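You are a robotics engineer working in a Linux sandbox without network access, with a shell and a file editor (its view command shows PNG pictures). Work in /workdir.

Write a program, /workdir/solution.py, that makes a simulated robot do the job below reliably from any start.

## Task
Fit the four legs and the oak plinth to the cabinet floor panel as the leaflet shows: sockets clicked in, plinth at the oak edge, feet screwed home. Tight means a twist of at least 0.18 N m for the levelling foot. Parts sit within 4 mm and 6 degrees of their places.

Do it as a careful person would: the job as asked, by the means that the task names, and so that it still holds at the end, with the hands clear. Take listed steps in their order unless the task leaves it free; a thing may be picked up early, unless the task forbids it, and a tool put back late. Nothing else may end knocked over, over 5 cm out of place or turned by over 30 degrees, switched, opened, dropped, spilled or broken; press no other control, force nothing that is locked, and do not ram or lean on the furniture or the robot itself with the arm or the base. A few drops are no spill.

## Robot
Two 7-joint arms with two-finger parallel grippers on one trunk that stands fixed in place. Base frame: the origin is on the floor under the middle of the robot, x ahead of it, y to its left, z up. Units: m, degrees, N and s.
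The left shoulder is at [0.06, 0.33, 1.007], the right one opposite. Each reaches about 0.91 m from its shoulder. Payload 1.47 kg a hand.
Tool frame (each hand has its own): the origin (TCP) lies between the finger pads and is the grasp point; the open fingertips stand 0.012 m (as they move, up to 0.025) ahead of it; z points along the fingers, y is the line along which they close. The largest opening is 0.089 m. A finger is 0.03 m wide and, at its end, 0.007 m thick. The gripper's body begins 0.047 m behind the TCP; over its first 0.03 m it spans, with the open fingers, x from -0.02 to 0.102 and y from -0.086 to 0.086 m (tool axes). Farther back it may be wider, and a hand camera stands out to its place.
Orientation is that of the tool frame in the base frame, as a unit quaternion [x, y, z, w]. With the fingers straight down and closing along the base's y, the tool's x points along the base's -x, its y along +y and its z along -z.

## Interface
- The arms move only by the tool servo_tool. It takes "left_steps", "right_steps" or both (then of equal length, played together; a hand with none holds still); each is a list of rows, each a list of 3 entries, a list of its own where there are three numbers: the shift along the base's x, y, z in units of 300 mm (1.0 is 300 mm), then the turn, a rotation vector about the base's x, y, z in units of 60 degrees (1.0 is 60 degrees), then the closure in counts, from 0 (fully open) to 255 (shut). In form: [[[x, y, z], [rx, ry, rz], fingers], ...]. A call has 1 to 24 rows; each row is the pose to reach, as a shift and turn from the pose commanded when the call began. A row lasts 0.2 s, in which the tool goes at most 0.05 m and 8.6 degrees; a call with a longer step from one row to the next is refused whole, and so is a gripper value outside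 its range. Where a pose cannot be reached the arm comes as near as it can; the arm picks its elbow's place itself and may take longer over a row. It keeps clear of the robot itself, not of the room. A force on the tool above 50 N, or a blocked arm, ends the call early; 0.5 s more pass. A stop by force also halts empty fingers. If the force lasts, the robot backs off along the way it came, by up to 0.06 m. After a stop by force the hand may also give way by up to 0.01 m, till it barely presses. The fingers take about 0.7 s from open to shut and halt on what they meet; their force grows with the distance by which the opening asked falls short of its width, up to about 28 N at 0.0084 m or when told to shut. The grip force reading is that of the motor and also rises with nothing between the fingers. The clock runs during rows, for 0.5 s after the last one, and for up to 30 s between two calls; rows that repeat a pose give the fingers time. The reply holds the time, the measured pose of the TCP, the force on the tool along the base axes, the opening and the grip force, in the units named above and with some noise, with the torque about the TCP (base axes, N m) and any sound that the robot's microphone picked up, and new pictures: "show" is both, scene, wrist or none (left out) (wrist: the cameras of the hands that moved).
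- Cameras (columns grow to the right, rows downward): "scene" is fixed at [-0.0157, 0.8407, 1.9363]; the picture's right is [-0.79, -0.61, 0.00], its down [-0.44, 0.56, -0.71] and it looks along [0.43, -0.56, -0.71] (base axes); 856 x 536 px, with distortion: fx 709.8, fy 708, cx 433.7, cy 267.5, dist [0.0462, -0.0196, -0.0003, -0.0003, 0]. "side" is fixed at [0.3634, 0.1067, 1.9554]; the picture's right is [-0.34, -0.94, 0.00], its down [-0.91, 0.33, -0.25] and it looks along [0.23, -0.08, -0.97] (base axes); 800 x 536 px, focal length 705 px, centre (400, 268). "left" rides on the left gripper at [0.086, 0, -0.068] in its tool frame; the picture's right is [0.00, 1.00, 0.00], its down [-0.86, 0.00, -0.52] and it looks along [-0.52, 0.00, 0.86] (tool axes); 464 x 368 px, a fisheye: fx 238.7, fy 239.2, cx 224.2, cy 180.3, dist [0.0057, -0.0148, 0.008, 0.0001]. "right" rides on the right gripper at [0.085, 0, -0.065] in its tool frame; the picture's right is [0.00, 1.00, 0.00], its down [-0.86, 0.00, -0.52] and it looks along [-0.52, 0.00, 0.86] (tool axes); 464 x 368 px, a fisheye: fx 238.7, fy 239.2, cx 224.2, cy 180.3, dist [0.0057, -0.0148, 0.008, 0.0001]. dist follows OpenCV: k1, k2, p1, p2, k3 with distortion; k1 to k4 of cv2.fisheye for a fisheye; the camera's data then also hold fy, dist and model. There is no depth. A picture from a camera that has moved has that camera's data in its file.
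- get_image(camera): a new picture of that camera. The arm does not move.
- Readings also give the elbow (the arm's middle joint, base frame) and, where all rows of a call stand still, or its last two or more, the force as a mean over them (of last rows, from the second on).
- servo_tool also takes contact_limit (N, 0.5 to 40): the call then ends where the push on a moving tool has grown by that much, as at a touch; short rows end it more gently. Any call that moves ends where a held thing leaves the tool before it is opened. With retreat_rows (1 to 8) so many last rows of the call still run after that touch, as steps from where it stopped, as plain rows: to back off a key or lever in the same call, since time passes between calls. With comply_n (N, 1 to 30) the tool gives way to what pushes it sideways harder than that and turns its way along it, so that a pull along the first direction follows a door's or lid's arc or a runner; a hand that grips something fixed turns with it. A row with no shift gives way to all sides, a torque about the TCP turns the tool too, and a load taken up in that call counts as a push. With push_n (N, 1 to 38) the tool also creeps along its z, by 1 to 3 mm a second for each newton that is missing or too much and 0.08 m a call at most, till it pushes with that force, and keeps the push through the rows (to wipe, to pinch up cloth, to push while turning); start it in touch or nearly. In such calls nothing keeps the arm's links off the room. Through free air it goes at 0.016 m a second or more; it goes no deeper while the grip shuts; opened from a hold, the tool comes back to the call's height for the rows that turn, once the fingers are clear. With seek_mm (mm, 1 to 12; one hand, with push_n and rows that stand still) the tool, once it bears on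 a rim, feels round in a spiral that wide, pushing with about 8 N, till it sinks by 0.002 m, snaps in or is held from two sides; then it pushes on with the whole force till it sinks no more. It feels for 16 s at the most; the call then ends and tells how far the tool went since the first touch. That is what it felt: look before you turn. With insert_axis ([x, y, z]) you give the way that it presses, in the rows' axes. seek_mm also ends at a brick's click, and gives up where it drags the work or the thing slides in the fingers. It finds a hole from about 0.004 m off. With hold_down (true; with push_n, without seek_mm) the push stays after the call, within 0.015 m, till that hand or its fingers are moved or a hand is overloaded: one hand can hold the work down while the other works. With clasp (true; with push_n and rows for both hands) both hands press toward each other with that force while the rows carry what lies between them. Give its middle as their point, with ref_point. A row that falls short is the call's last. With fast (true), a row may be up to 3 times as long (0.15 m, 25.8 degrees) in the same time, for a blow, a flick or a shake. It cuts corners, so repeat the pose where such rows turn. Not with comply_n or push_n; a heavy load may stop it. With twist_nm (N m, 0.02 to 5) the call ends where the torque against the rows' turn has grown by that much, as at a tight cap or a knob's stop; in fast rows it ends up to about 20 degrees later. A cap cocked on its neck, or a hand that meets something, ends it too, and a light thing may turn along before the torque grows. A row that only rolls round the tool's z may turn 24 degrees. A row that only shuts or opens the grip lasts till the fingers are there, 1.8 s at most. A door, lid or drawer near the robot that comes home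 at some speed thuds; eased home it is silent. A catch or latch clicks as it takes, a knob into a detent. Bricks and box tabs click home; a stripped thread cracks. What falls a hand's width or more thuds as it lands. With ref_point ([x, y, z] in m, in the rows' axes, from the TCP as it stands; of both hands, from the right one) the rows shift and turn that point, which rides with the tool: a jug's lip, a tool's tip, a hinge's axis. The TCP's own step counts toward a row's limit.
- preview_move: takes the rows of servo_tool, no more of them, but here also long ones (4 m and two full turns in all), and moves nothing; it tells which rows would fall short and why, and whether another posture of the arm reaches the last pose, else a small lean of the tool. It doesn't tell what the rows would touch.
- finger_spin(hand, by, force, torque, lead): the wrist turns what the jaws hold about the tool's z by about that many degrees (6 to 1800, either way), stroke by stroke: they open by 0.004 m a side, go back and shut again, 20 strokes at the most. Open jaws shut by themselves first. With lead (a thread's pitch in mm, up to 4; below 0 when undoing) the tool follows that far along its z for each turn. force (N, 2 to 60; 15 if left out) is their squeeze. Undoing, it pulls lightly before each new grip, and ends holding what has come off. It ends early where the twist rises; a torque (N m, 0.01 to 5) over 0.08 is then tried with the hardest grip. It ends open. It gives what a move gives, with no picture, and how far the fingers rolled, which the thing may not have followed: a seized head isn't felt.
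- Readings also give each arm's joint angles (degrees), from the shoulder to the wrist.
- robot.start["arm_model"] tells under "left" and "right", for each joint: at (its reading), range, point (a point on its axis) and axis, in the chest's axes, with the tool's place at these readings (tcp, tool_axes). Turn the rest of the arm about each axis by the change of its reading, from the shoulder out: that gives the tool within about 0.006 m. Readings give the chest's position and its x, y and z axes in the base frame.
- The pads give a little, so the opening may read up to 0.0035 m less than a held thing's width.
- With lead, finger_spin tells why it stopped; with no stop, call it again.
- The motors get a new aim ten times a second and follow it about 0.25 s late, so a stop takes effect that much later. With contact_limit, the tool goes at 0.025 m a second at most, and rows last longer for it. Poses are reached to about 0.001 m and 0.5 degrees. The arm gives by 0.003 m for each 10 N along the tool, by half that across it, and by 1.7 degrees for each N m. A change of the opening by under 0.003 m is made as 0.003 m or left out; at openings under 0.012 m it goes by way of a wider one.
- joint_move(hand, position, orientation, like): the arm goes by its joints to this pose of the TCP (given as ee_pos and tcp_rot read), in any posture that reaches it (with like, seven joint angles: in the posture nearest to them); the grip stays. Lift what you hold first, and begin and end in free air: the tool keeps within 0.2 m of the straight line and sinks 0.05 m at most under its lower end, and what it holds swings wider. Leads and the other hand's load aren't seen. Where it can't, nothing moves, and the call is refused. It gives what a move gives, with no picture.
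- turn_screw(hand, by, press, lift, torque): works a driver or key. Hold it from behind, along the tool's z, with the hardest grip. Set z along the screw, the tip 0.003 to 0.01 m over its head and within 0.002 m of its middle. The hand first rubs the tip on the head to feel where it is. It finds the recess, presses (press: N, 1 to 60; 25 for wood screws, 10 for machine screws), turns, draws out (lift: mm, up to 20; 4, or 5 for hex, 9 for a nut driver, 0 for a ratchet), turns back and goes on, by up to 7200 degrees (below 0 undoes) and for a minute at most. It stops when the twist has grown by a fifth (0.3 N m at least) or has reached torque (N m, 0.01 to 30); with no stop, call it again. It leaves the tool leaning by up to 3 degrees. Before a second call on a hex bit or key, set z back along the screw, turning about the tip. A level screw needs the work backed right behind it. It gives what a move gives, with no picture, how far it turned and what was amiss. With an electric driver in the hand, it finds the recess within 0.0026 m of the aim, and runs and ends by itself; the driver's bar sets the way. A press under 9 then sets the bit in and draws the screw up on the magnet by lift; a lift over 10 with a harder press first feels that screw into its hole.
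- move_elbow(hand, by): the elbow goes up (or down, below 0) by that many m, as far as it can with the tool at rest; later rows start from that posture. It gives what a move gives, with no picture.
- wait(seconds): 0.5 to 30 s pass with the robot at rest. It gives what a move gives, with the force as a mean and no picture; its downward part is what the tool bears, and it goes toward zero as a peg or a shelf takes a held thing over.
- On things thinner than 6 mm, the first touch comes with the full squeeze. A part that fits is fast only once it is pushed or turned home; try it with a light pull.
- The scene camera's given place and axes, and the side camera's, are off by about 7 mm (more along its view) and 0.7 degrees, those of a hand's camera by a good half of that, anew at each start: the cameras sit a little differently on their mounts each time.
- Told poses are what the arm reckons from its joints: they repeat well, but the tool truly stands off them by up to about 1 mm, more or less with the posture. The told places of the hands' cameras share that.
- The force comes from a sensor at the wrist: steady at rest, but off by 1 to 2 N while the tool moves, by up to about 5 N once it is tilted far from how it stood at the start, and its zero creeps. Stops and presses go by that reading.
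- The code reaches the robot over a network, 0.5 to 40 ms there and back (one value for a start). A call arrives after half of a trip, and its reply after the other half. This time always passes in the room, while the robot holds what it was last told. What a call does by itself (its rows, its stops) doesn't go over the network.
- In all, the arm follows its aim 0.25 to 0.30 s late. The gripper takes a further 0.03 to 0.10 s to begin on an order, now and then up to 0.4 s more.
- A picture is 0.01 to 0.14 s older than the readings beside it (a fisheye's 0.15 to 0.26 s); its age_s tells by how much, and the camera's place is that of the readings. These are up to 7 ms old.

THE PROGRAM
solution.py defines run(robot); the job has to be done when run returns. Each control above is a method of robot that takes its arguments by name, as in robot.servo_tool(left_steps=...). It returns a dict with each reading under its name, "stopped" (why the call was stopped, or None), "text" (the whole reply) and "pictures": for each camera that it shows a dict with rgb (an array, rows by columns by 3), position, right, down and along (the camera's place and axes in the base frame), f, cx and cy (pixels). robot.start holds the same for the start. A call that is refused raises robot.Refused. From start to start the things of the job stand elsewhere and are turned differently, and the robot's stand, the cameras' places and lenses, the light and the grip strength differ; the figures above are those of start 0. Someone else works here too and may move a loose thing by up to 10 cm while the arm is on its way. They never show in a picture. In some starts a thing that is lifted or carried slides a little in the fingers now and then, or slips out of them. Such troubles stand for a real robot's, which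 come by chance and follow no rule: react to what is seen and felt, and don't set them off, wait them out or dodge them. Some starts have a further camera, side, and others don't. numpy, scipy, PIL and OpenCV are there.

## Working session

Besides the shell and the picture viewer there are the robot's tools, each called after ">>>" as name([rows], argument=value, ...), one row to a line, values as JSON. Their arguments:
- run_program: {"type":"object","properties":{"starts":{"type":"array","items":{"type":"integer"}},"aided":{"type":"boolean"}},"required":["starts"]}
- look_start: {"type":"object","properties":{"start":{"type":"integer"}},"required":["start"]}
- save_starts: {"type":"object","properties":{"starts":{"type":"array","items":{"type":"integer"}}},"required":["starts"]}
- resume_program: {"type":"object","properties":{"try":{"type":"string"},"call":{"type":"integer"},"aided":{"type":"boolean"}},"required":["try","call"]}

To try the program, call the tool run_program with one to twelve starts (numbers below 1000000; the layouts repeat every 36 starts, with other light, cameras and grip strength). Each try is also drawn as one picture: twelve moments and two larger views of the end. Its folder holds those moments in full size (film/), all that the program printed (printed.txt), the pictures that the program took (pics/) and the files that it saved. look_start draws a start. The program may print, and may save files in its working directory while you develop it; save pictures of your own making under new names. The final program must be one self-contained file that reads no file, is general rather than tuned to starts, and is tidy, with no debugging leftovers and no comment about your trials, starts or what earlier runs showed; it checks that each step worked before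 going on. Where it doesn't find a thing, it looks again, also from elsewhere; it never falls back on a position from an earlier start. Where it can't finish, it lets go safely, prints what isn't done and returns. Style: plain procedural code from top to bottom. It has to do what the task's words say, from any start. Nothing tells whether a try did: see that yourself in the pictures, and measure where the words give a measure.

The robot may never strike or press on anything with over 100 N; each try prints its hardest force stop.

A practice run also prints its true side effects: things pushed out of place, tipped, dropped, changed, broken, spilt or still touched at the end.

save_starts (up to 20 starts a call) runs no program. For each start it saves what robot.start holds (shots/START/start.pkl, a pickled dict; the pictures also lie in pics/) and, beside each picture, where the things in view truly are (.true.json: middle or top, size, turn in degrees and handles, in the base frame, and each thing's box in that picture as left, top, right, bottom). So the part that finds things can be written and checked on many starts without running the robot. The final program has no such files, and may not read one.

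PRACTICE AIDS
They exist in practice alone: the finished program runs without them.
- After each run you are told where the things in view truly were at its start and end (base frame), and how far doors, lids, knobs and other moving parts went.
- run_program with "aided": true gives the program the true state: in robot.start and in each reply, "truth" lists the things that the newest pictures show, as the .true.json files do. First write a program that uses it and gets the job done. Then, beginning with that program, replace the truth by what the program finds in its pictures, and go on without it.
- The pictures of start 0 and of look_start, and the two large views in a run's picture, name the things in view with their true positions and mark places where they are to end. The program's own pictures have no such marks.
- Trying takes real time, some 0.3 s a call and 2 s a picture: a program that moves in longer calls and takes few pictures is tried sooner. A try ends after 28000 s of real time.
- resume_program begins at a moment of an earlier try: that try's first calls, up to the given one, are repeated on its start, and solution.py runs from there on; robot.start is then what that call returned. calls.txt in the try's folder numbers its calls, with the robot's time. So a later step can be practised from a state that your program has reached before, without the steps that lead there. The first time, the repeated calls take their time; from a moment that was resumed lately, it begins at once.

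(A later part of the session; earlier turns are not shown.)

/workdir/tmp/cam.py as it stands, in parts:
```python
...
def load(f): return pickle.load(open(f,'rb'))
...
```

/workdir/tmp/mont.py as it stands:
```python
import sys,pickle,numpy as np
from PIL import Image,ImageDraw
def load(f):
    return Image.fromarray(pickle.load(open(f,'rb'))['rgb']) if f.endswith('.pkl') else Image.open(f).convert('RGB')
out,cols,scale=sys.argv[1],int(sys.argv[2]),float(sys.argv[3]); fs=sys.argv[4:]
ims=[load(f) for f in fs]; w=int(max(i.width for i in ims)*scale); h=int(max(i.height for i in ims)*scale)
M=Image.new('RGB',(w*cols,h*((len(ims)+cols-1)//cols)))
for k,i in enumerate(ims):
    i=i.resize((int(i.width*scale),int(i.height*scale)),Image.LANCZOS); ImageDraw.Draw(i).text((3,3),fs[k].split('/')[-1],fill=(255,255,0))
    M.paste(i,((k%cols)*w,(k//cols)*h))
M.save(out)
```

>>> run_program(starts=[0])

```text
start 0: the program ran to its end; ended at 74 s after 84 calls; force stops 0; side effects: none; picture: runs/009_start0/film.png
truly, at the start (base frame, m): cabinet floor panel middle [0.721, -0.051, 0.749], turned -90.0 degrees; leg tube middle [0.552, 0.027, 0.787], turned -110.0 degrees; leg tube middle [0.584, 0.162, 0.787], turned -93.0 degrees; leg tube middle [0.601, 0.239, 0.787], turned -71.0 degrees; leg tube middle [0.726, 0.404, 0.787], turned -104.0 degrees; oak plinth middle [0.715, -0.419, 0.788], turned 0.0 degrees; leg socket middle [0.682, 0.283, 0.766], turned -90.0 degrees; levelling foot middle [0.589, -0.277, 0.757], turned -69.0 degrees; leg socket middle [0.682, 0.197, 0.766], turned -90.0 degrees; levelling foot middle [0.673, -0.27, 0.757], turned -103.0 degrees; leg socket middle [0.768, 0.283, 0.766], turned -90.0 degrees; levelling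 foot middle [0.766, -0.262, 0.757], turned -87.0 degrees; leg socket middle [0.768, 0.197, 0.766], turned -90.0 degrees; levelling foot middle [0.874, -0.288, 0.757], turned -106.0 degrees
truly, at the end (base frame, m): cabinet floor panel middle [0.721, -0.051, 0.749], turned -90.0 degrees; leg tube middle [0.552, 0.027, 0.787], turned -110.0 degrees; leg tube middle [0.584, 0.162, 0.787], turned -93.0 degrees; leg tube middle [0.601, 0.239, 0.787], turned -71.0 degrees; leg tube middle [0.726, 0.404, 0.787], turned -104.0 degrees; oak plinth middle [0.715, -0.419, 0.788], turned 0.0 degrees; leg socket middle [0.682, 0.283, 0.766], turned -90.0 degrees; levelling foot middle [0.589, -0.277, 0.757], turned -69.0 degrees; leg socket middle [0.682, 0.197, 0.766], turned -90.0 degrees; levelling foot middle [0.673, -0.27, 0.757], turned -103.0 degrees; leg socket middle [0.768, 0.283, 0.766], turned -90.0 degrees; levelling foot middle [0.766, -0.262, 0.757], turned -87.0 degrees; leg socket middle [0.768, 0.197, 0.766], turned -90.0 degrees; levelling foot middle [0.874, -0.288, 0.757], turned -106.0 degrees; leaflet middle [0.987, -0.01, 0.873], turned -84.0 degrees
row 3: the arm is stretched; short by 0.002 m and 4.0 degrees)']
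P -70 0 90 right hand would fall short: row 1 (row 1: the arm is stretched; short by 0.041 m and 80.0 degrees; another posture of the arm reaches the last pose)
x right t=58.8 [ 0.5907 -0.0118  1.122 ] F [-0.2 -0.1 -0.3] T [ 0.01 -0.03  0.  ] w 0.0648 0.1  
     >> ['right hand out of reach, approached as far as the arm can: row 2 (row 2: the arm is stretched; short by 0.003 m and 4.0 degrees)']
x right t=59.9 [ 0.5907 -0.0103  1.1222] F [-0.2 -0.3 -0.2] T [ 0.04 -0.04  0.  ] w 0.0648 0.2  
     >> ['right hand out of reach, approached as far as the arm can: row 3 (row 3: the arm is stretched; short by 0.002 m and 4.0 degrees)']
P -70 0 135 right hand would fall short: row 1 (row 1: the arm is stretched; short by 0.039 m and 92.0 degrees; another posture of the arm reaches the last pose)
x right t=60.8 [ 0.5904 -0.0099  1.122 ] F [-0.2 -0.1 -0.2] T [ 0.01 -0.02  0.  ] w 0.0648 0.0  
     >> ['right hand out of reach, approached as far as the arm can: row 2 (row 2: the arm is stretched; short by 0.004 m and 7.0 degrees)']
x right t=62.4 [ 0.59   -0.0088  1.1219] F [-0.1  0.1 -0.1] T [-0.02 -0.02 -0.01] w 0.0648 0.0  
     >> ['right hand out of reach, approached as far as the arm can: row 5 (row 5: the arm is stretched; short by 0.003 m and 7.0 degrees)']
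P -70 0 180 right hand would fall short: row 1 (row 1: the arm is stretched; short by 0.036 m and 92.0 degrees; another posture of the arm reaches the last pose)
x right t=64.8 [ 0.6001 -0.0009  1.1304] F [-0.4  0.1 -0.6] T [-0.02 -0.1  -0.03] w 0.0648 0.1  
x right t=65.5 [0.6004 0.0013 1.1298] F [-0.6  0.2 -0.2] T [-0.04 -0.09 -0.03] w 0.0648 0.1  
P -70 25 0 every row is in reach
x right t=66.4 [ 0.5999 -0.0007  1.1297] F [-0.2 -0.2 -0.5] T [ 0.03 -0.06  0.  ] w 0.0648 0.0  
x right t=67.4 [ 0.5993 -0.0004  1.1311] F [-0.9  0.2 -0.1] T [-0.02 -0.15 -0.04] w 0.0648 0.1  
P -70 25 20 every row is in reach
x right t=68.1 [0.6005 0.0005 1.1288] F [-0.6  0.1  0. ] T [ 0.   -0.09 -0.03] w 0.0648 0.0  
x right t=69.3 [ 0.5998 -0.0003  1.1308] F [-0.4 -0.4  0.1] T [ 0.05 -0.07 -0.01] w 0.0648 0.1  
P -70 25 40 every row is in reach
x right t=70.3 [0.5999 0.0001 1.1292] F [-0.4  0.  -0.2] T [ 0.   -0.07 -0.03] w 0.0648 0.0  
x right t=71.6 [ 0.6001 -0.0001  1.1311] F [-0.8 -0.2 -0.1] T [ 0.03 -0.11 -0.05] w 0.0648 0.1  
P -70 25 60 every row is in reach
 right t=73.9 [ 0.5492 -0.3     1.0492] F [-0.4  0.2  0.1] T [-0.05 -0.05 -0.01] w 0.0648 0.0
```

```bash
cd /workdir/runs/; d=$(ls -d * | tail -1); cd $d; grep -vE "^x|^P" printed.txt | cut -c1-400 | head -20;  grep -E "^P" printed.txt | cut -c1-220; python3 ../../tmp/mont.py ../../tmp/a.png 2 0.9 v_h-120.pkl v_c-120.pkl
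```

```text
jmove left t=3.2 [0.5502 0.2995 1.0201] F [-0.1  0.   0. ] T [-0.01 -0.01  0.  ] w 0.0888 0.1  
jmove right t=6.8 [ 0.5503 -0.3004  1.0198] F [-0.2  0.1 -0.6] T [-0.03 -0.03  0.  ] w 0.0888 0.0  
 left t=9.7 [0.6001 0.13   0.9606] F [-0.1  1.8  1.4] T [ 0.    0.05 -0.11] w 0.0297 0.1  
 left t=12.2 [0.605  0.0401 0.9257] F [1.3 0.1 1.3] T [ 0.18 -0.09 -0.16] w 0.0297 0.1  
[-4.3, 61.9, 17.3, 61.2, 59.1, 101.5, -122.6] [0.3429, 0.3351, 1.1007]
     >> ['right hand out of reach, approached as far as the arm can: row 10 (row 10: the arm is stretched; short by 0.028 m and 6.0 degrees)']
     >> ['right hand out of reach, approached as far as the arm can: row 2 (row 2: the arm is stretched; short by 0.004 m and 7.0 degrees)']
{'stopped': None, 'text': 'right hand would fall short: row 1 (row 1: the arm is stretched; short by 0.048 m and 54.0 degrees; another posture of the arm reaches the last pose)', 'right hand would fall short': 'row 1 (row 1: the arm is stretched; short by 0.048 m and 54.0 degrees; another posture of the arm reaches the last pose)', 'pictures': {}}
     >> ['right hand out of reach, approached as far as the arm can: row 1 (row 1: the arm is stretched; short by 0.005 m and 3.0 degrees)']
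     >> ['right hand out of reach, approached as far as the arm can: row 1 (row 1: the arm is stretched; short by 0.005 m and 3.0 degrees)']
     >> ['right hand out of reach, approached as far as the arm can: row 1 (row 1: the arm is stretched; short by 0.003 m and 3.0 degrees)']
     >> ['right hand out of reach, approached as far as the arm can: row 1 (row 1: the arm is stretched; short by 0.006 m and 4.0 degrees)']
     >> ['right hand out of reach, approached as far as the arm can: row 2 (row 2: the arm is stretched; short by 0.004 m and 7.0 degrees)']
     >> ['right hand out of reach, approached as far as the arm can: row 2 (row 2: the arm is stretched; short by 0.003 m and 4.0 degrees)']
     >> ['right hand out of reach, approached as far as the arm can: row 2 (row 2: the arm is stretched; short by 0.003 m and 3.0 degrees)']
     >> ['right hand out of reach, approached as far as the arm can: row 2 (row 2: the arm is stretched; short by 0.003 m and 7.0 degrees)']
     >> ['right hand out of reach, approached as far as the arm can: row 2 (row 2: the arm is stretched; short by 0.003 m and 4.0 degrees)']
     >> ['right hand out of reach, approached as far as the arm can: row 2 (row 2: the arm is stretched; short by 0.003 m and 4.0 degrees)']
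     >> ['right hand out of reach, approached as far as the arm can: row 2 (row 2: the arm is stretched; short by 0.003 m and 7.0 degrees)']
     >> ['right hand out of reach, approached as far as the arm can: row 3 (row 3: the arm is stretched; short by 0.002 m and 7.0 degrees)']
P -120 0 -135 right hand would fall short: row 1 (row 1: the arm is stretched; short by 0.048 m and 54.0 degrees; another posture of the arm reaches the last pose)
P -120 0 -90 right hand would fall short: row 1 (row 1: the arm is stretched; short by 0.05 m and 19.0 degrees; another posture of the arm reaches the last pose)
P -120 0 -45 right hand would fall short: row 1 (row 1: the arm is stretched; short by 0.048 m and 17.0 degrees; another posture of the arm reaches the last pose)
P -120 0 0 right hand would fall short: row 1 (row 1: the arm is stretched; short by 0.042 m and 39.0 degrees; another posture of the arm reaches the last pose)
P -120 0 45 right hand would fall short: row 1 (row 1: the arm is stretched; short by 0.038 m and 56.0 degrees; another posture of the arm reaches the last pose)
P -120 0 90 right hand would fall short: row 1 (row 1: the arm is stretched; short by 0.038 m and 77.0 degrees; another posture of the arm reaches the last pose)
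P -120 0 135 right hand would fall short: row 1 (row 1: the arm is stretched; short by 0.036 m and 89.0 degrees; another posture of the arm reaches the last pose)
P -120 0 180 right hand would fall short: row 1 (row 1: the arm is stretched; short by 0.035 m and 99.0 degrees; another posture of the arm reaches the last pose)
P -120 25 0 every row is in reach
P -120 25 20 every row is in reach
P -120 25 40 every row is in reach
P -120 25 60 every row is in reach
P -70 0 -135 right hand would fall short: row 1 (row 1: the arm is stretched; short by 0.053 m and 55.0 degrees; another posture of the arm reaches the last pose)
P -70 0 -90 right hand would fall short: row 1 (row 1: the arm is stretched; short by 0.048 m and 16.0 degrees; another posture of the arm reaches the last pose)
P -70 0 -45 right hand would fall short: row 1, 4, 5, 6 (row 1: the arm is stretched; short by 0.049 m and 16.0 degrees; another posture of the arm reaches the last pose)
P -70 0 0 right hand would fall short: row 1 (row 1: the arm is stretched; short by 0.041 m and 37.0 degrees; another posture of the arm reaches the last pose)
P -70 0 45 right hand would fall short: row 1 (row 1: the arm is stretched; short by 0.041 m and 62.0 degrees; another posture of the arm reaches the last pose)
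P -70 0 90 right hand would fall short: row 1 (row 1: the arm is stretched; short by 0.041 m and 80.0 degrees; another posture of the arm reaches the last pose)
P -70 0 135 right hand would fall short: row 1 (row 1: the arm is stretched; short by 0.039 m and 92.0 degrees; another posture of the arm reaches the last pose)
P -70 0 180 right hand would fall short: row 1 (row 1: the arm is stretched; short by 0.036 m and 92.0 degrees; another posture of the arm reaches the last pose)
P -70 25 0 every row is in reach
P -70 25 20 every row is in reach
P -70 25 40 every row is in reach
P -70 25 60 every row is in reach
```

```bash
cd /workdir; cat > dev/p1_geometry.py <<'E'
"""Fit sockets, tubes, plinth and levelling feet to the cabinet floor panel, in the leaflet's order."""
import cv2
import numpy as np
from scipy import ndimage
from scipy.optimize import least_squares
from scipy.spatial.transform import Rotation

UP = np.array([0.0, 0.0, 1.0])
HANDS = ("left", "right")
SIDE = {"left": 1, "right": -1}
OTHER = {"left": "right", "right": "left"}

# The parts, in metres. Round ones are stacks of (radius, bottom, top) along their own axis.
SHAPES = {
    "socket": [(0.007, 0.0, 0.012), (0.027, 0.012, 0.016), (0.0205, 0.016, 0.040)],
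    "tube": [(0.015, 0.0, 0.080), (0.012, 0.080, 0.093)],
    "foot": [(0.018, 0.0, 0.022), (0.027, 0.022, 0.034)],
}
GRIP_WIDTH = {"socket": 0.041, "tube": 0.030, "foot": 0.053, "plinth": 0.012}
GRIP_HEIGHT = {"socket": 0.047, "tube": 0.072, "foot": 0.038, "plinth": 0.062}
SEAT = {"socket": -0.012, "tube": 0.006, "foot": 0.093}
FOOT_HOME = 0.085

# The panel's frame: origin on its top face, x away from the oak edge.
PANEL_HALF = np.array([0.122, 0.150])
PANEL_THICK = 0.018
OAK_EDGE = 0.018
HOLES = np.array([[-0.060, 0.095, 0.0], [-0.060, -0.095, 0.0], [0.064, 0.095, 0.0], [0.064, -0.095, 0.0]])
HOLE_RADIUS = 0.0073

# The plinth's frame: origin in the middle of the board's lower edge, x towards the rings.
BOARD_HALF = np.array([0.006, 0.150, 0.040])
RING_AHEAD = 0.041
RING_HEIGHTS = (0.040, 0.051)
RING_RADII = (0.016, 0.0205)

state = {}


class Trouble(Exception):
    """A step did not work; the message says what was seen or felt."""


# ---------------------------------------------------------------- geometry

def unit(v):
    return v / (np.linalg.norm(v, axis=-1, keepdims=True) + 1e-12)


def turn_about(axis, degrees):
    return Rotation.from_rotvec(np.asarray(axis, float) * degrees, degrees=True).as_matrix()


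def heading(v):
    return np.degrees(np.arctan2(v[1], v[0]))


def wrap(degrees):
    return (degrees + 180.0) % 360.0 - 180.0


def tool_axes(azimuth, tilt=0.0):
    """Fingers down, leaning by tilt towards azimuth, closing level, the camera on the side of azimuth."""
    return turn_about(UP, azimuth) @ turn_about([0, 1, 0], -tilt) @ np.diag([1.0, -1.0, -1.0])


def thing(kind, place, axes=None):
    return {"kind": kind, "place": np.array(place, float), "axes": np.eye(3) if axes is None else axes}


def to_world(item, points):
    return np.asarray(points, float) @ item["axes"].T + item["place"]


def to_local(item, points):
    return (np.asarray(points, float) - item["place"]) @ item["axes"]


def shoulder(hand):
    return np.array(state["robot"].start["arm_model"][hand]["point"][0]) + state["last"]["chest position"]


def bearing(hand, point):
    return heading(point - shoulder(hand))


def wrist_point(hand, position, axes):
    flange = position - 0.247 * axes[:, 2]
    forearm = unit(unit(flange - shoulder(hand)) - 0.45 * UP)
    return flange - 0.076 * unit(forearm - (forearm @ axes[:, 2]) * axes[:, 2])


def spare_reach(hand, position, axes):
    return 0.648 - np.linalg.norm(wrist_point(hand, position, axes) - shoulder(hand))


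def hand_boxes(opening):
    """The hand as boxes in the tool frame: rows of x0, x1, y0, y1, z0, z1."""
    half = opening / 2
    tip = -0.030 + np.sqrt(0.055 ** 2 - (half - 0.009) ** 2)
    finger = [(-0.016, 0.016, half, half + 0.008, tip - 0.020, tip),
              (-0.016, 0.016, half, half + 0.014, tip - 0.040, tip - 0.020),
              (-0.016, 0.016, half, half + 0.024, tip - 0.054, tip - 0.040),
              (-0.018, 0.018, half, half + 0.034, tip - 0.070, tip - 0.054),
              (-0.018, 0.018, half, half + 0.042, -0.100, tip - 0.070)]
    body = [(-0.022, 0.022, -0.053, 0.053, -0.075, -0.047), (-0.030, 0.030, -0.053, 0.053, -0.110, -0.075),
            (-0.040, 0.040, -0.056, 0.056, -0.290, -0.110), (-0.056, -0.033, -0.023, 0.023, -0.122, -0.078),
            (0.070, 0.102, -0.016, 0.016, -0.100, -0.053), (0.040, 0.082, -0.006, 0.006, -0.150, -0.095)]
    mirrored = [(a, b, -d, -c, e, f) for a, b, c, d, e, f in finger]
    return np.array(finger + mirrored + body)


def hand_points(opening):
    key = round(float(opening), 3)
    if key not in state["hand points"]:
        clouds = []
        for box in hand_boxes(key):
            lines = [np.linspace(a, b, int(np.ceil((b - a) / 0.012)) + 1) for a, b in box.reshape(3, 2)]
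            grid = np.stack(np.meshgrid(*lines, indexing="ij"), -1).reshape(-1, 3)
            clouds.append(grid[((grid == box[0::2]) | (grid == box[1::2])).any(1)])
        state["hand points"][key] = np.vstack(clouds)
    return state["hand points"][key]


def outside(excess):
    """Signed distance to a solid, from how far the points exceed each of its half sizes."""
    return np.linalg.norm(np.maximum(excess, 0), axis=-1) + np.minimum(excess.max(-1), 0)


def distance_to(item, points):
    local = to_local(item, points)
    if item["kind"] in SHAPES:
        radial = np.hypot(local[:, 0], local[:, 1])
        return np.min([outside(np.column_stack([radial - r, np.abs(local[:, 2] - (a + b) / 2) - (b - a) / 2]))
                       for r, a, b in SHAPES[item["kind"]]], axis=0)
    if item["kind"] == "panel":
        return outside(np.abs(local + UP * PANEL_THICK / 2) - [*PANEL_HALF, PANEL_THICK / 2])
    if item["kind"] == "plinth":
        board = outside(np.abs(local - UP * BOARD_HALF[2]) - BOARD_HALF)
        local[:, 1] = np.abs(local[:, 1])
        ring = outside(np.abs(local - [0.034, HOLES[0, 1], np.mean(RING_HEIGHTS)]) - [0.028, 0.021, 0.006])
        return np.minimum(board, ring)
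    return outside(np.abs(local) - item["half"])


def clearance(position, axes, opening, obstacles):
    """The least distance of a hand at this pose from the table and the obstacles."""
    points = hand_points(opening) @ axes.T + position
    least = points[:, 2].min() - state["table"] + 0.012
    for item in obstacles:
        if item["kind"] in SHAPES and np.linalg.norm(item["place"][:2] - position[:2]) > 0.36:
            continue
        least = min(least, distance_to(item, points).min() + (0.012 if item["kind"] == "panel" else 0.0))
    return least


def hands_gap(pose_a, opening_a, pose_b, opening_b):
    points = (hand_points(opening_a) @ pose_a[1].T + pose_a[0] - pose_b[0]) @ pose_b[1]
    points = points[np.linalg.norm(points, axis=1) < 0.25]
    boxes = hand_boxes(opening_b)
    middle, half = (boxes[:, 1::2] + boxes[:, 0::2]) / 2, (boxes[:, 1::2] - boxes[:, 0::2]) / 2
    return outside(np.abs(points[:, None] - middle) - half).min()

E
cat > tmp/pair.py <<'E'
import sys,pickle,time,types
exec(open('/workdir/dev/p1_geometry.py').read())
st=pickle.load(open('/workdir/shots/0/start.pkl','rb'))
state.update({'robot':types.SimpleNamespace(start=st),'last':st,'hand points':{},'table':0.74})
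print(len(hand_points(0.05)))
for px,py in ((0.625,-0.015),(0.61,-0.015),(0.66,-0.015)):
  panel=thing('panel',[px,py,0.758]); H=to_world(panel,HOLES)
  pl=thing('plinth',to_world(panel,[-0.060-RING_AHEAD,0,0]))
  for k in range(4):
    others=[panel,pl]+[thing(n,H[j]+UP*z) for j in range(4) if j!=k for n,z in(('tube',0.006),('foot',0.085),('socket',-0.012))]
    holder='left' if HOLES[k,1]>0 else 'right'; turner=OTHER[holder]; best=[]
    holds=[]
    for az in range(-140,-39,10):
        for tl in (75,82,89):
            R=tool_axes(az*SIDE[holder],tl); p=H[k]+UP*(0.069 if k<2 else 0.05)-0.012*R[:,2]
            c=clearance(p,R,0.044,others+[thing('foot',H[k]+UP*0.085)]); s=spare_reach(holder,p,R)
            if c>0.002 and s>0.008: holds.append((az*SIDE[holder],tl,p,R,c,s))
    P=H[k]+UP*(0.085+0.038)
    for tt in (0,15,22,30,40):
        A=np.arange(-150,151,10)
        ok=[spare_reach(turner,P+UP*0.03,tool_axes(a,tt))>0.008 and clearance(P,tool_axes(a,tt),0.066,others)>0.006 for a in A]
        for az,tl,p,R,c,s in holds:
            g=np.array([hands_gap((P,tool_axes(a,tt)),0.066,(p,R),0.03) if o else -1 for a,o in zip(A,ok)])
            w=np.array([g[i:i+5].min() for i in range(len(A)-4)]); i=w.argmax()
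            best.append((round(min(w[i],c+0.006),4),round(w[i],4),tt,A[i],az,tl,round(c,4),round(s,3)))
    best.sort(reverse=True); print(px,k,len(holds),[tuple(float(x) for x in b) for b in best[:3]])
E
time python3 tmp/pair.py
```

```text
1638
0.625 0 0 []
0.625 1 0 []
0.625 2 17 [(0.0255, 0.03, 40.0, 60.0, -100.0, 89.0, 0.0195, 0.016), (0.0251, 0.0251, 30.0, 50.0, -100.0, 89.0, 0.0195, 0.016), (0.0233, 0.0233, 40.0, 60.0, -100.0, 82.0, 0.0186, 0.025)]
0.625 3 17 [(0.0231, 0.0231, 40.0, -90.0, 100.0, 89.0, 0.0195, 0.014), (0.0206, 0.0206, 30.0, -80.0, 100.0, 89.0, 0.0195, 0.014), (0.0186, 0.0186, 40.0, -90.0, 90.0, 89.0, 0.0195, 0.059)]
0.61 0 0 []
0.61 1 0 []
0.61 2 17 [(0.0255, 0.0319, 30.0, 60.0, -100.0, 89.0, 0.0195, 0.03), (0.0255, 0.03, 40.0, 60.0, -100.0, 89.0, 0.0195, 0.03), (0.0255, 0.0275, 22.0, 50.0, -100.0, 89.0, 0.0195, 0.03)]
0.61 3 17 [(0.0255, 0.03, 40.0, -100.0, 100.0, 89.0, 0.0195, 0.029), (0.0251, 0.0251, 30.0, -90.0, 100.0, 89.0, 0.0195, 0.029), (0.0233, 0.0233, 40.0, -100.0, 100.0, 82.0, 0.0186, 0.038)]
0.66 0 0 []
0.66 1 0 []
0.66 2 14 [(0.0167, 0.0167, 40.0, 40.0, -90.0, 89.0, 0.0195, 0.027), (0.0161, 0.0161, 40.0, 40.0, -80.0, 89.0, 0.0195, 0.068), (0.0153, 0.0153, 30.0, 30.0, -90.0, 89.0, 0.0195, 0.027)]
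0.66 3 14 [(0.0167, 0.0167, 40.0, -80.0, 90.0, 89.0, 0.0195, 0.025), (0.0161, 0.0161, 40.0, -80.0, 80.0, 89.0, 0.0195, 0.068), (0.0153, 0.0153, 30.0, -70.0, 90.0, 89.0, 0.0195, 0.025)]
real	0m12.511s
user	0m11.394s
sys	0m0.803s
```

```bash
cd /workdir; ls; ls dev tmp runs; cat dev/p1_geometry.py; cat dev/base0.py
```

```text
dev
pics
runs
shots
solution.py
start0
tmp
dev:
base0.py
p1_geometry.py
patch.py

runs:
003_start0
004_start0
005_start0
006_start0
007_start0
008_start0
009_start0

tmp:
a.png
b.png
c.png
cal0.pkl
calib.py
cam.py
kin.py
m2.py
m_scene0.png
m_scene1.png
m_scene2.png
m_side0.png
m_side1.png
m_side2.png
mont.py
pair.py
summ.py
tri.py
"""Fit sockets, tubes, plinth and levelling feet to the cabinet floor panel, in the leaflet's order."""
import cv2
import numpy as np
from scipy import ndimage
from scipy.optimize import least_squares
from scipy.spatial.transform import Rotation

UP = np.array([0.0, 0.0, 1.0])
HANDS = ("left", "right")
SIDE = {"left": 1, "right": -1}
OTHER = {"left": "right", "right": "left"}

# The parts, in metres. Round ones are stacks of (radius, bottom, top) along their own axis.
SHAPES = {
    "socket": [(0.007, 0.0, 0.012), (0.027, 0.012, 0.016), (0.0205, 0.016, 0.040)],
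    "tube": [(0.015, 0.0, 0.080), (0.012, 0.080, 0.093)],
    "foot": [(0.018, 0.0, 0.022), (0.027, 0.022, 0.034)],
}
GRIP_WIDTH = {"socket": 0.041, "tube": 0.030, "foot": 0.053, "plinth": 0.012}
GRIP_HEIGHT = {"socket": 0.047, "tube": 0.072, "foot": 0.038, "plinth": 0.062}
SEAT = {"socket": -0.012, "tube": 0.006, "foot": 0.093}
FOOT_HOME = 0.085

# The panel's frame: origin on its top face, x away from the oak edge.
PANEL_HALF = np.array([0.122, 0.150])
PANEL_THICK = 0.018
OAK_EDGE = 0.018
HOLES = np.array([[-0.060, 0.095, 0.0], [-0.060, -0.095, 0.0], [0.064, 0.095, 0.0], [0.064, -0.095, 0.0]])
HOLE_RADIUS = 0.0073

# The plinth's frame: origin in the middle of the board's lower edge, x towards the rings.
BOARD_HALF = np.array([0.006, 0.150, 0.040])
RING_AHEAD = 0.041
RING_HEIGHTS = (0.040, 0.051)
RING_RADII = (0.016, 0.0205)

state = {}


class Trouble(Exception):
    """A step did not work; the message says what was seen or felt."""


# ---------------------------------------------------------------- geometry

def unit(v):
    return v / (np.linalg.norm(v, axis=-1, keepdims=True) + 1e-12)


def turn_about(axis, degrees):
    return Rotation.from_rotvec(np.asarray(axis, float) * degrees, degrees=True).as_matrix()


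def heading(v):
    return np.degrees(np.arctan2(v[1], v[0]))


def wrap(degrees):
    return (degrees + 180.0) % 360.0 - 180.0


def tool_axes(azimuth, tilt=0.0):
    """Fingers down, leaning by tilt towards azimuth, closing level, the camera on the side of azimuth."""
    return turn_about(UP, azimuth) @ turn_about([0, 1, 0], -tilt) @ np.diag([1.0, -1.0, -1.0])


def thing(kind, place, axes=None):
    return {"kind": kind, "place": np.array(place, float), "axes": np.eye(3) if axes is None else axes}


def to_world(item, points):
    return np.asarray(points, float) @ item["axes"].T + item["place"]


def to_local(item, points):
    return (np.asarray(points, float) - item["place"]) @ item["axes"]


def shoulder(hand):
    return np.array(state["robot"].start["arm_model"][hand]["point"][0]) + state["last"]["chest position"]


def bearing(hand, point):
    return heading(point - shoulder(hand))


def wrist_point(hand, position, axes):
    flange = position - 0.247 * axes[:, 2]
    forearm = unit(unit(flange - shoulder(hand)) - 0.45 * UP)
    return flange - 0.076 * unit(forearm - (forearm @ axes[:, 2]) * axes[:, 2])


def spare_reach(hand, position, axes):
    return 0.648 - np.linalg.norm(wrist_point(hand, position, axes) - shoulder(hand))


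def hand_boxes(opening):
    """The hand as boxes in the tool frame: rows of x0, x1, y0, y1, z0, z1."""
    half = opening / 2
    tip = -0.030 + np.sqrt(0.055 ** 2 - (half - 0.009) ** 2)
    finger = [(-0.016, 0.016, half, half + 0.008, tip - 0.020, tip),
              (-0.016, 0.016, half, half + 0.014, tip - 0.040, tip - 0.020),
              (-0.016, 0.016, half, half + 0.024, tip - 0.054, tip - 0.040),
              (-0.018, 0.018, half, half + 0.034, tip - 0.070, tip - 0.054),
              (-0.018, 0.018, half, half + 0.042, -0.100, tip - 0.070)]
    body = [(-0.022, 0.022, -0.053, 0.053, -0.075, -0.047), (-0.030, 0.030, -0.053, 0.053, -0.110, -0.075),
            (-0.040, 0.040, -0.056, 0.056, -0.290, -0.110), (-0.056, -0.033, -0.023, 0.023, -0.122, -0.078),
            (0.070, 0.102, -0.016, 0.016, -0.100, -0.053), (0.040, 0.082, -0.006, 0.006, -0.150, -0.095)]
    mirrored = [(a, b, -d, -c, e, f) for a, b, c, d, e, f in finger]
    return np.array(finger + mirrored + body)


def hand_points(opening):
    key = round(float(opening), 3)
    if key not in state["hand points"]:
        clouds = []
        for box in hand_boxes(key):
            lines = [np.linspace(a, b, int(np.ceil((b - a) / 0.012)) + 1) for a, b in box.reshape(3, 2)]
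            grid = np.stack(np.meshgrid(*lines, indexing="ij"), -1).reshape(-1, 3)
            clouds.append(grid[((grid == box[0::2]) | (grid == box[1::2])).any(1)])
        state["hand points"][key] = np.vstack(clouds)
    return state["hand points"][key]


def outside(excess):
    """Signed distance to a solid, from how far the points exceed each of its half sizes."""
    return np.linalg.norm(np.maximum(excess, 0), axis=-1) + np.minimum(excess.max(-1), 0)


def distance_to(item, points):
    local = to_local(item, points)
    if item["kind"] in SHAPES:
        radial = np.hypot(local[:, 0], local[:, 1])
        return np.min([outside(np.column_stack([radial - r, np.abs(local[:, 2] - (a + b) / 2) - (b - a) / 2]))
                       for r, a, b in SHAPES[item["kind"]]], axis=0)
    if item["kind"] == "panel":
        return outside(np.abs(local + UP * PANEL_THICK / 2) - [*PANEL_HALF, PANEL_THICK / 2])
    if item["kind"] == "plinth":
        board = outside(np.abs(local - UP * BOARD_HALF[2]) - BOARD_HALF)
        local[:, 1] = np.abs(local[:, 1])
        ring = outside(np.abs(local - [0.034, HOLES[0, 1], np.mean(RING_HEIGHTS)]) - [0.028, 0.021, 0.006])
        return np.minimum(board, ring)
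    return outside(np.abs(local) - item["half"])


def clearance(position, axes, opening, obstacles):
    """The least distance of a hand at this pose from the table and the obstacles."""
    points = hand_points(opening) @ axes.T + position
    least = points[:, 2].min() - state["table"] + 0.012
    for item in obstacles:
        if item["kind"] in SHAPES and np.linalg.norm(item["place"][:2] - position[:2]) > 0.36:
            continue
        least = min(least, distance_to(item, points).min() + (0.012 if item["kind"] == "panel" else 0.0))
    return least


def hands_gap(pose_a, opening_a, pose_b, opening_b):
    points = (hand_points(opening_a) @ pose_a[1].T + pose_a[0] - pose_b[0]) @ pose_b[1]
    points = points[np.linalg.norm(points, axis=1) < 0.25]
    boxes = hand_boxes(opening_b)
    middle, half = (boxes[:, 1::2] + boxes[:, 0::2]) / 2, (boxes[:, 1::2] - boxes[:, 0::2]) / 2
    return outside(np.abs(points[:, None] - middle) - half).min()

import numpy as np, pickle, time
from scipy.spatial.transform import Rotation as Rot
np.set_printoptions(precision=4,suppress=True,linewidth=200)
S={}
def toolR(az,tilt=0.0,roll=0.0):
    a,t=np.radians(az),np.radians(tilt)
    z=np.array([np.sin(t)*np.cos(a),np.sin(t)*np.sin(a),-np.cos(t)])
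    x=np.array([np.cos(t)*np.cos(a),np.cos(t)*np.sin(a),np.sin(t)])
    return np.column_stack([x,np.cross(z,x),z])@Rot.from_euler('z',roll,degrees=True).as_matrix()
def pose(h):
    r=S['last']; return np.array(r[h+'_ee_pos']),Rot.from_quat(r[h+'_tcp_rot']).as_matrix()
def rows_to(h,p,R,g,step=0.04,ang=7.5,hold=0):
    p0,R0=pose(h); d=np.array(p)-p0; w=Rot.from_matrix(R@R0.T).as_rotvec(degrees=True)
    n=max(1,int(np.ceil(max(np.linalg.norm(d)/step,np.linalg.norm(w)/ang))))
    rows=[[list(d*k/n/0.3),list(w*k/n/60),int(g)] for k in range(1,n+1)]
    return rows+[rows[-1]]*hold
def note(r,h,tag=''):
    S['last']=r
    print(tag,h,'t=%.1f'%r['time'],np.array(r[h+'_ee_pos']),'F',np.array(r[h+'_wrist_force']),'T',np.array(r[h+'_ft_torque']),'w',r[h+'_grip_width'],r[h+'_grip_force'],'STOP' if r['stopped'] else '',r['stopped'] or '')
    extra=[l for l in r['text'].split('\n') if not l.startswith(("time","left_","right_","chest","left joints allow","right joints allow"))]
    if extra: print('     >>',extra)
    return r
def move(h,p,R=None,g=None,step=0.04,ang=7.5,hold=0,tag='',**kw):
    if R is None: R=pose(h)[1]
    if g is not None: S[h+'g']=g
    for i in range(6):
        rows=rows_to(h,p,R,S.get(h+'g',0),step,ang,hold)
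        r=note(S['robot'].servo_tool(**{h+'_steps':rows[:24]},**kw),h,tag)
        if len(rows)<=24 or r['stopped']: break
    return r
def jmove(h,p,R,like=None):
    kw={} if like is None else {'like':like}
    return note(S['robot'].joint_move(hand=h,position=list(map(float,p)),orientation=list(Rot.from_matrix(R).as_quat()),**kw),h,'jmove')
def snap(cam,name):
    r=S['robot'].get_image(camera=cam)
    pic=dict(r['pictures'][cam])
    if cam in('left','right'):
        rr=r if cam+'_ee_pos' in r else S['last']
        pic['tcp']=rr[cam+'_ee_pos']; pic['quat']=rr[cam+'_tcp_rot']; pic['q']=rr[cam+'_joint angles']
    pic['truth']=r.get('truth')
    pickle.dump(pic,open(f'v_{name}.pkl','wb'))
    return r
def grip(h,g,n=5):
    S[h+'g']=g
    return note(S['robot'].servo_tool(**{h+'_steps':[[[0,0,0],[0,0,0],int(g)]]*n}),h,'grip%d'%g)
def rel(h,d,n=1,hold=0,w=(0,0,0),tag='rel',**kw):
    rows=[[list(np.array(d)*k/n/0.3),list(np.array(w)*k/n/60),S.get(h+'g',0)] for k in range(1,n+1)]
    return note(S['robot'].servo_tool(**{h+'_steps':rows+[rows[-1]]*hold},**kw),h,tag)
def camview(h,target,dist,az,tilt,roll=0):
    R=toolR(az,tilt,roll); along=R@np.array([-0.518,0,0.856])
    return np.array(target)-dist*along-R@np.array([0.086,0,-0.068]),R

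def truth(names=('tube','foot','socket','panel'),cam='side',near=None):
    r=S['robot'].get_image(camera=cam); o=[]
    for t in r['truth']:
        if any(n in t['name'] for n in names) and (near is None or np.hypot(t['centre'][0]-near[0],t['centre'][1]-near[1])<0.03 or 'panel' in t['name']):
            o.append('%s %s y%d t%d'%(t['name'].split()[-1],t['centre'],t['yaw'],t['tilt']))
    print('   TRUE',' | '.join(o))
def brief(r,h,H,cam='side'):
    t=S['robot'].get_image(camera=cam)['truth']; o=''
    for n in('tube','foot','socket'):
        for q in t:
            if n in q['name'] and np.hypot(q['centre'][0]-H[0],q['centre'][1]-H[1])<0.03: o+=' %s z%.3f y%d t%d'%(n,q['centre'][2],q['yaw'],q['tilt'])
    o+=' panel %s'%[(q['centre'][:2],q['yaw']) for q in t if 'panel' in q['name']]
    R=pose(h)[1]
    print('B az%.0f z%.4f'%(np.degrees(np.arctan2(R[1,0],R[0,0])),r[h+'_ee_pos'][2]),'F',r[h+'_wrist_force'],'Tz',r[h+'_ft_torque'][2],o,r['stopped'] or '')
```

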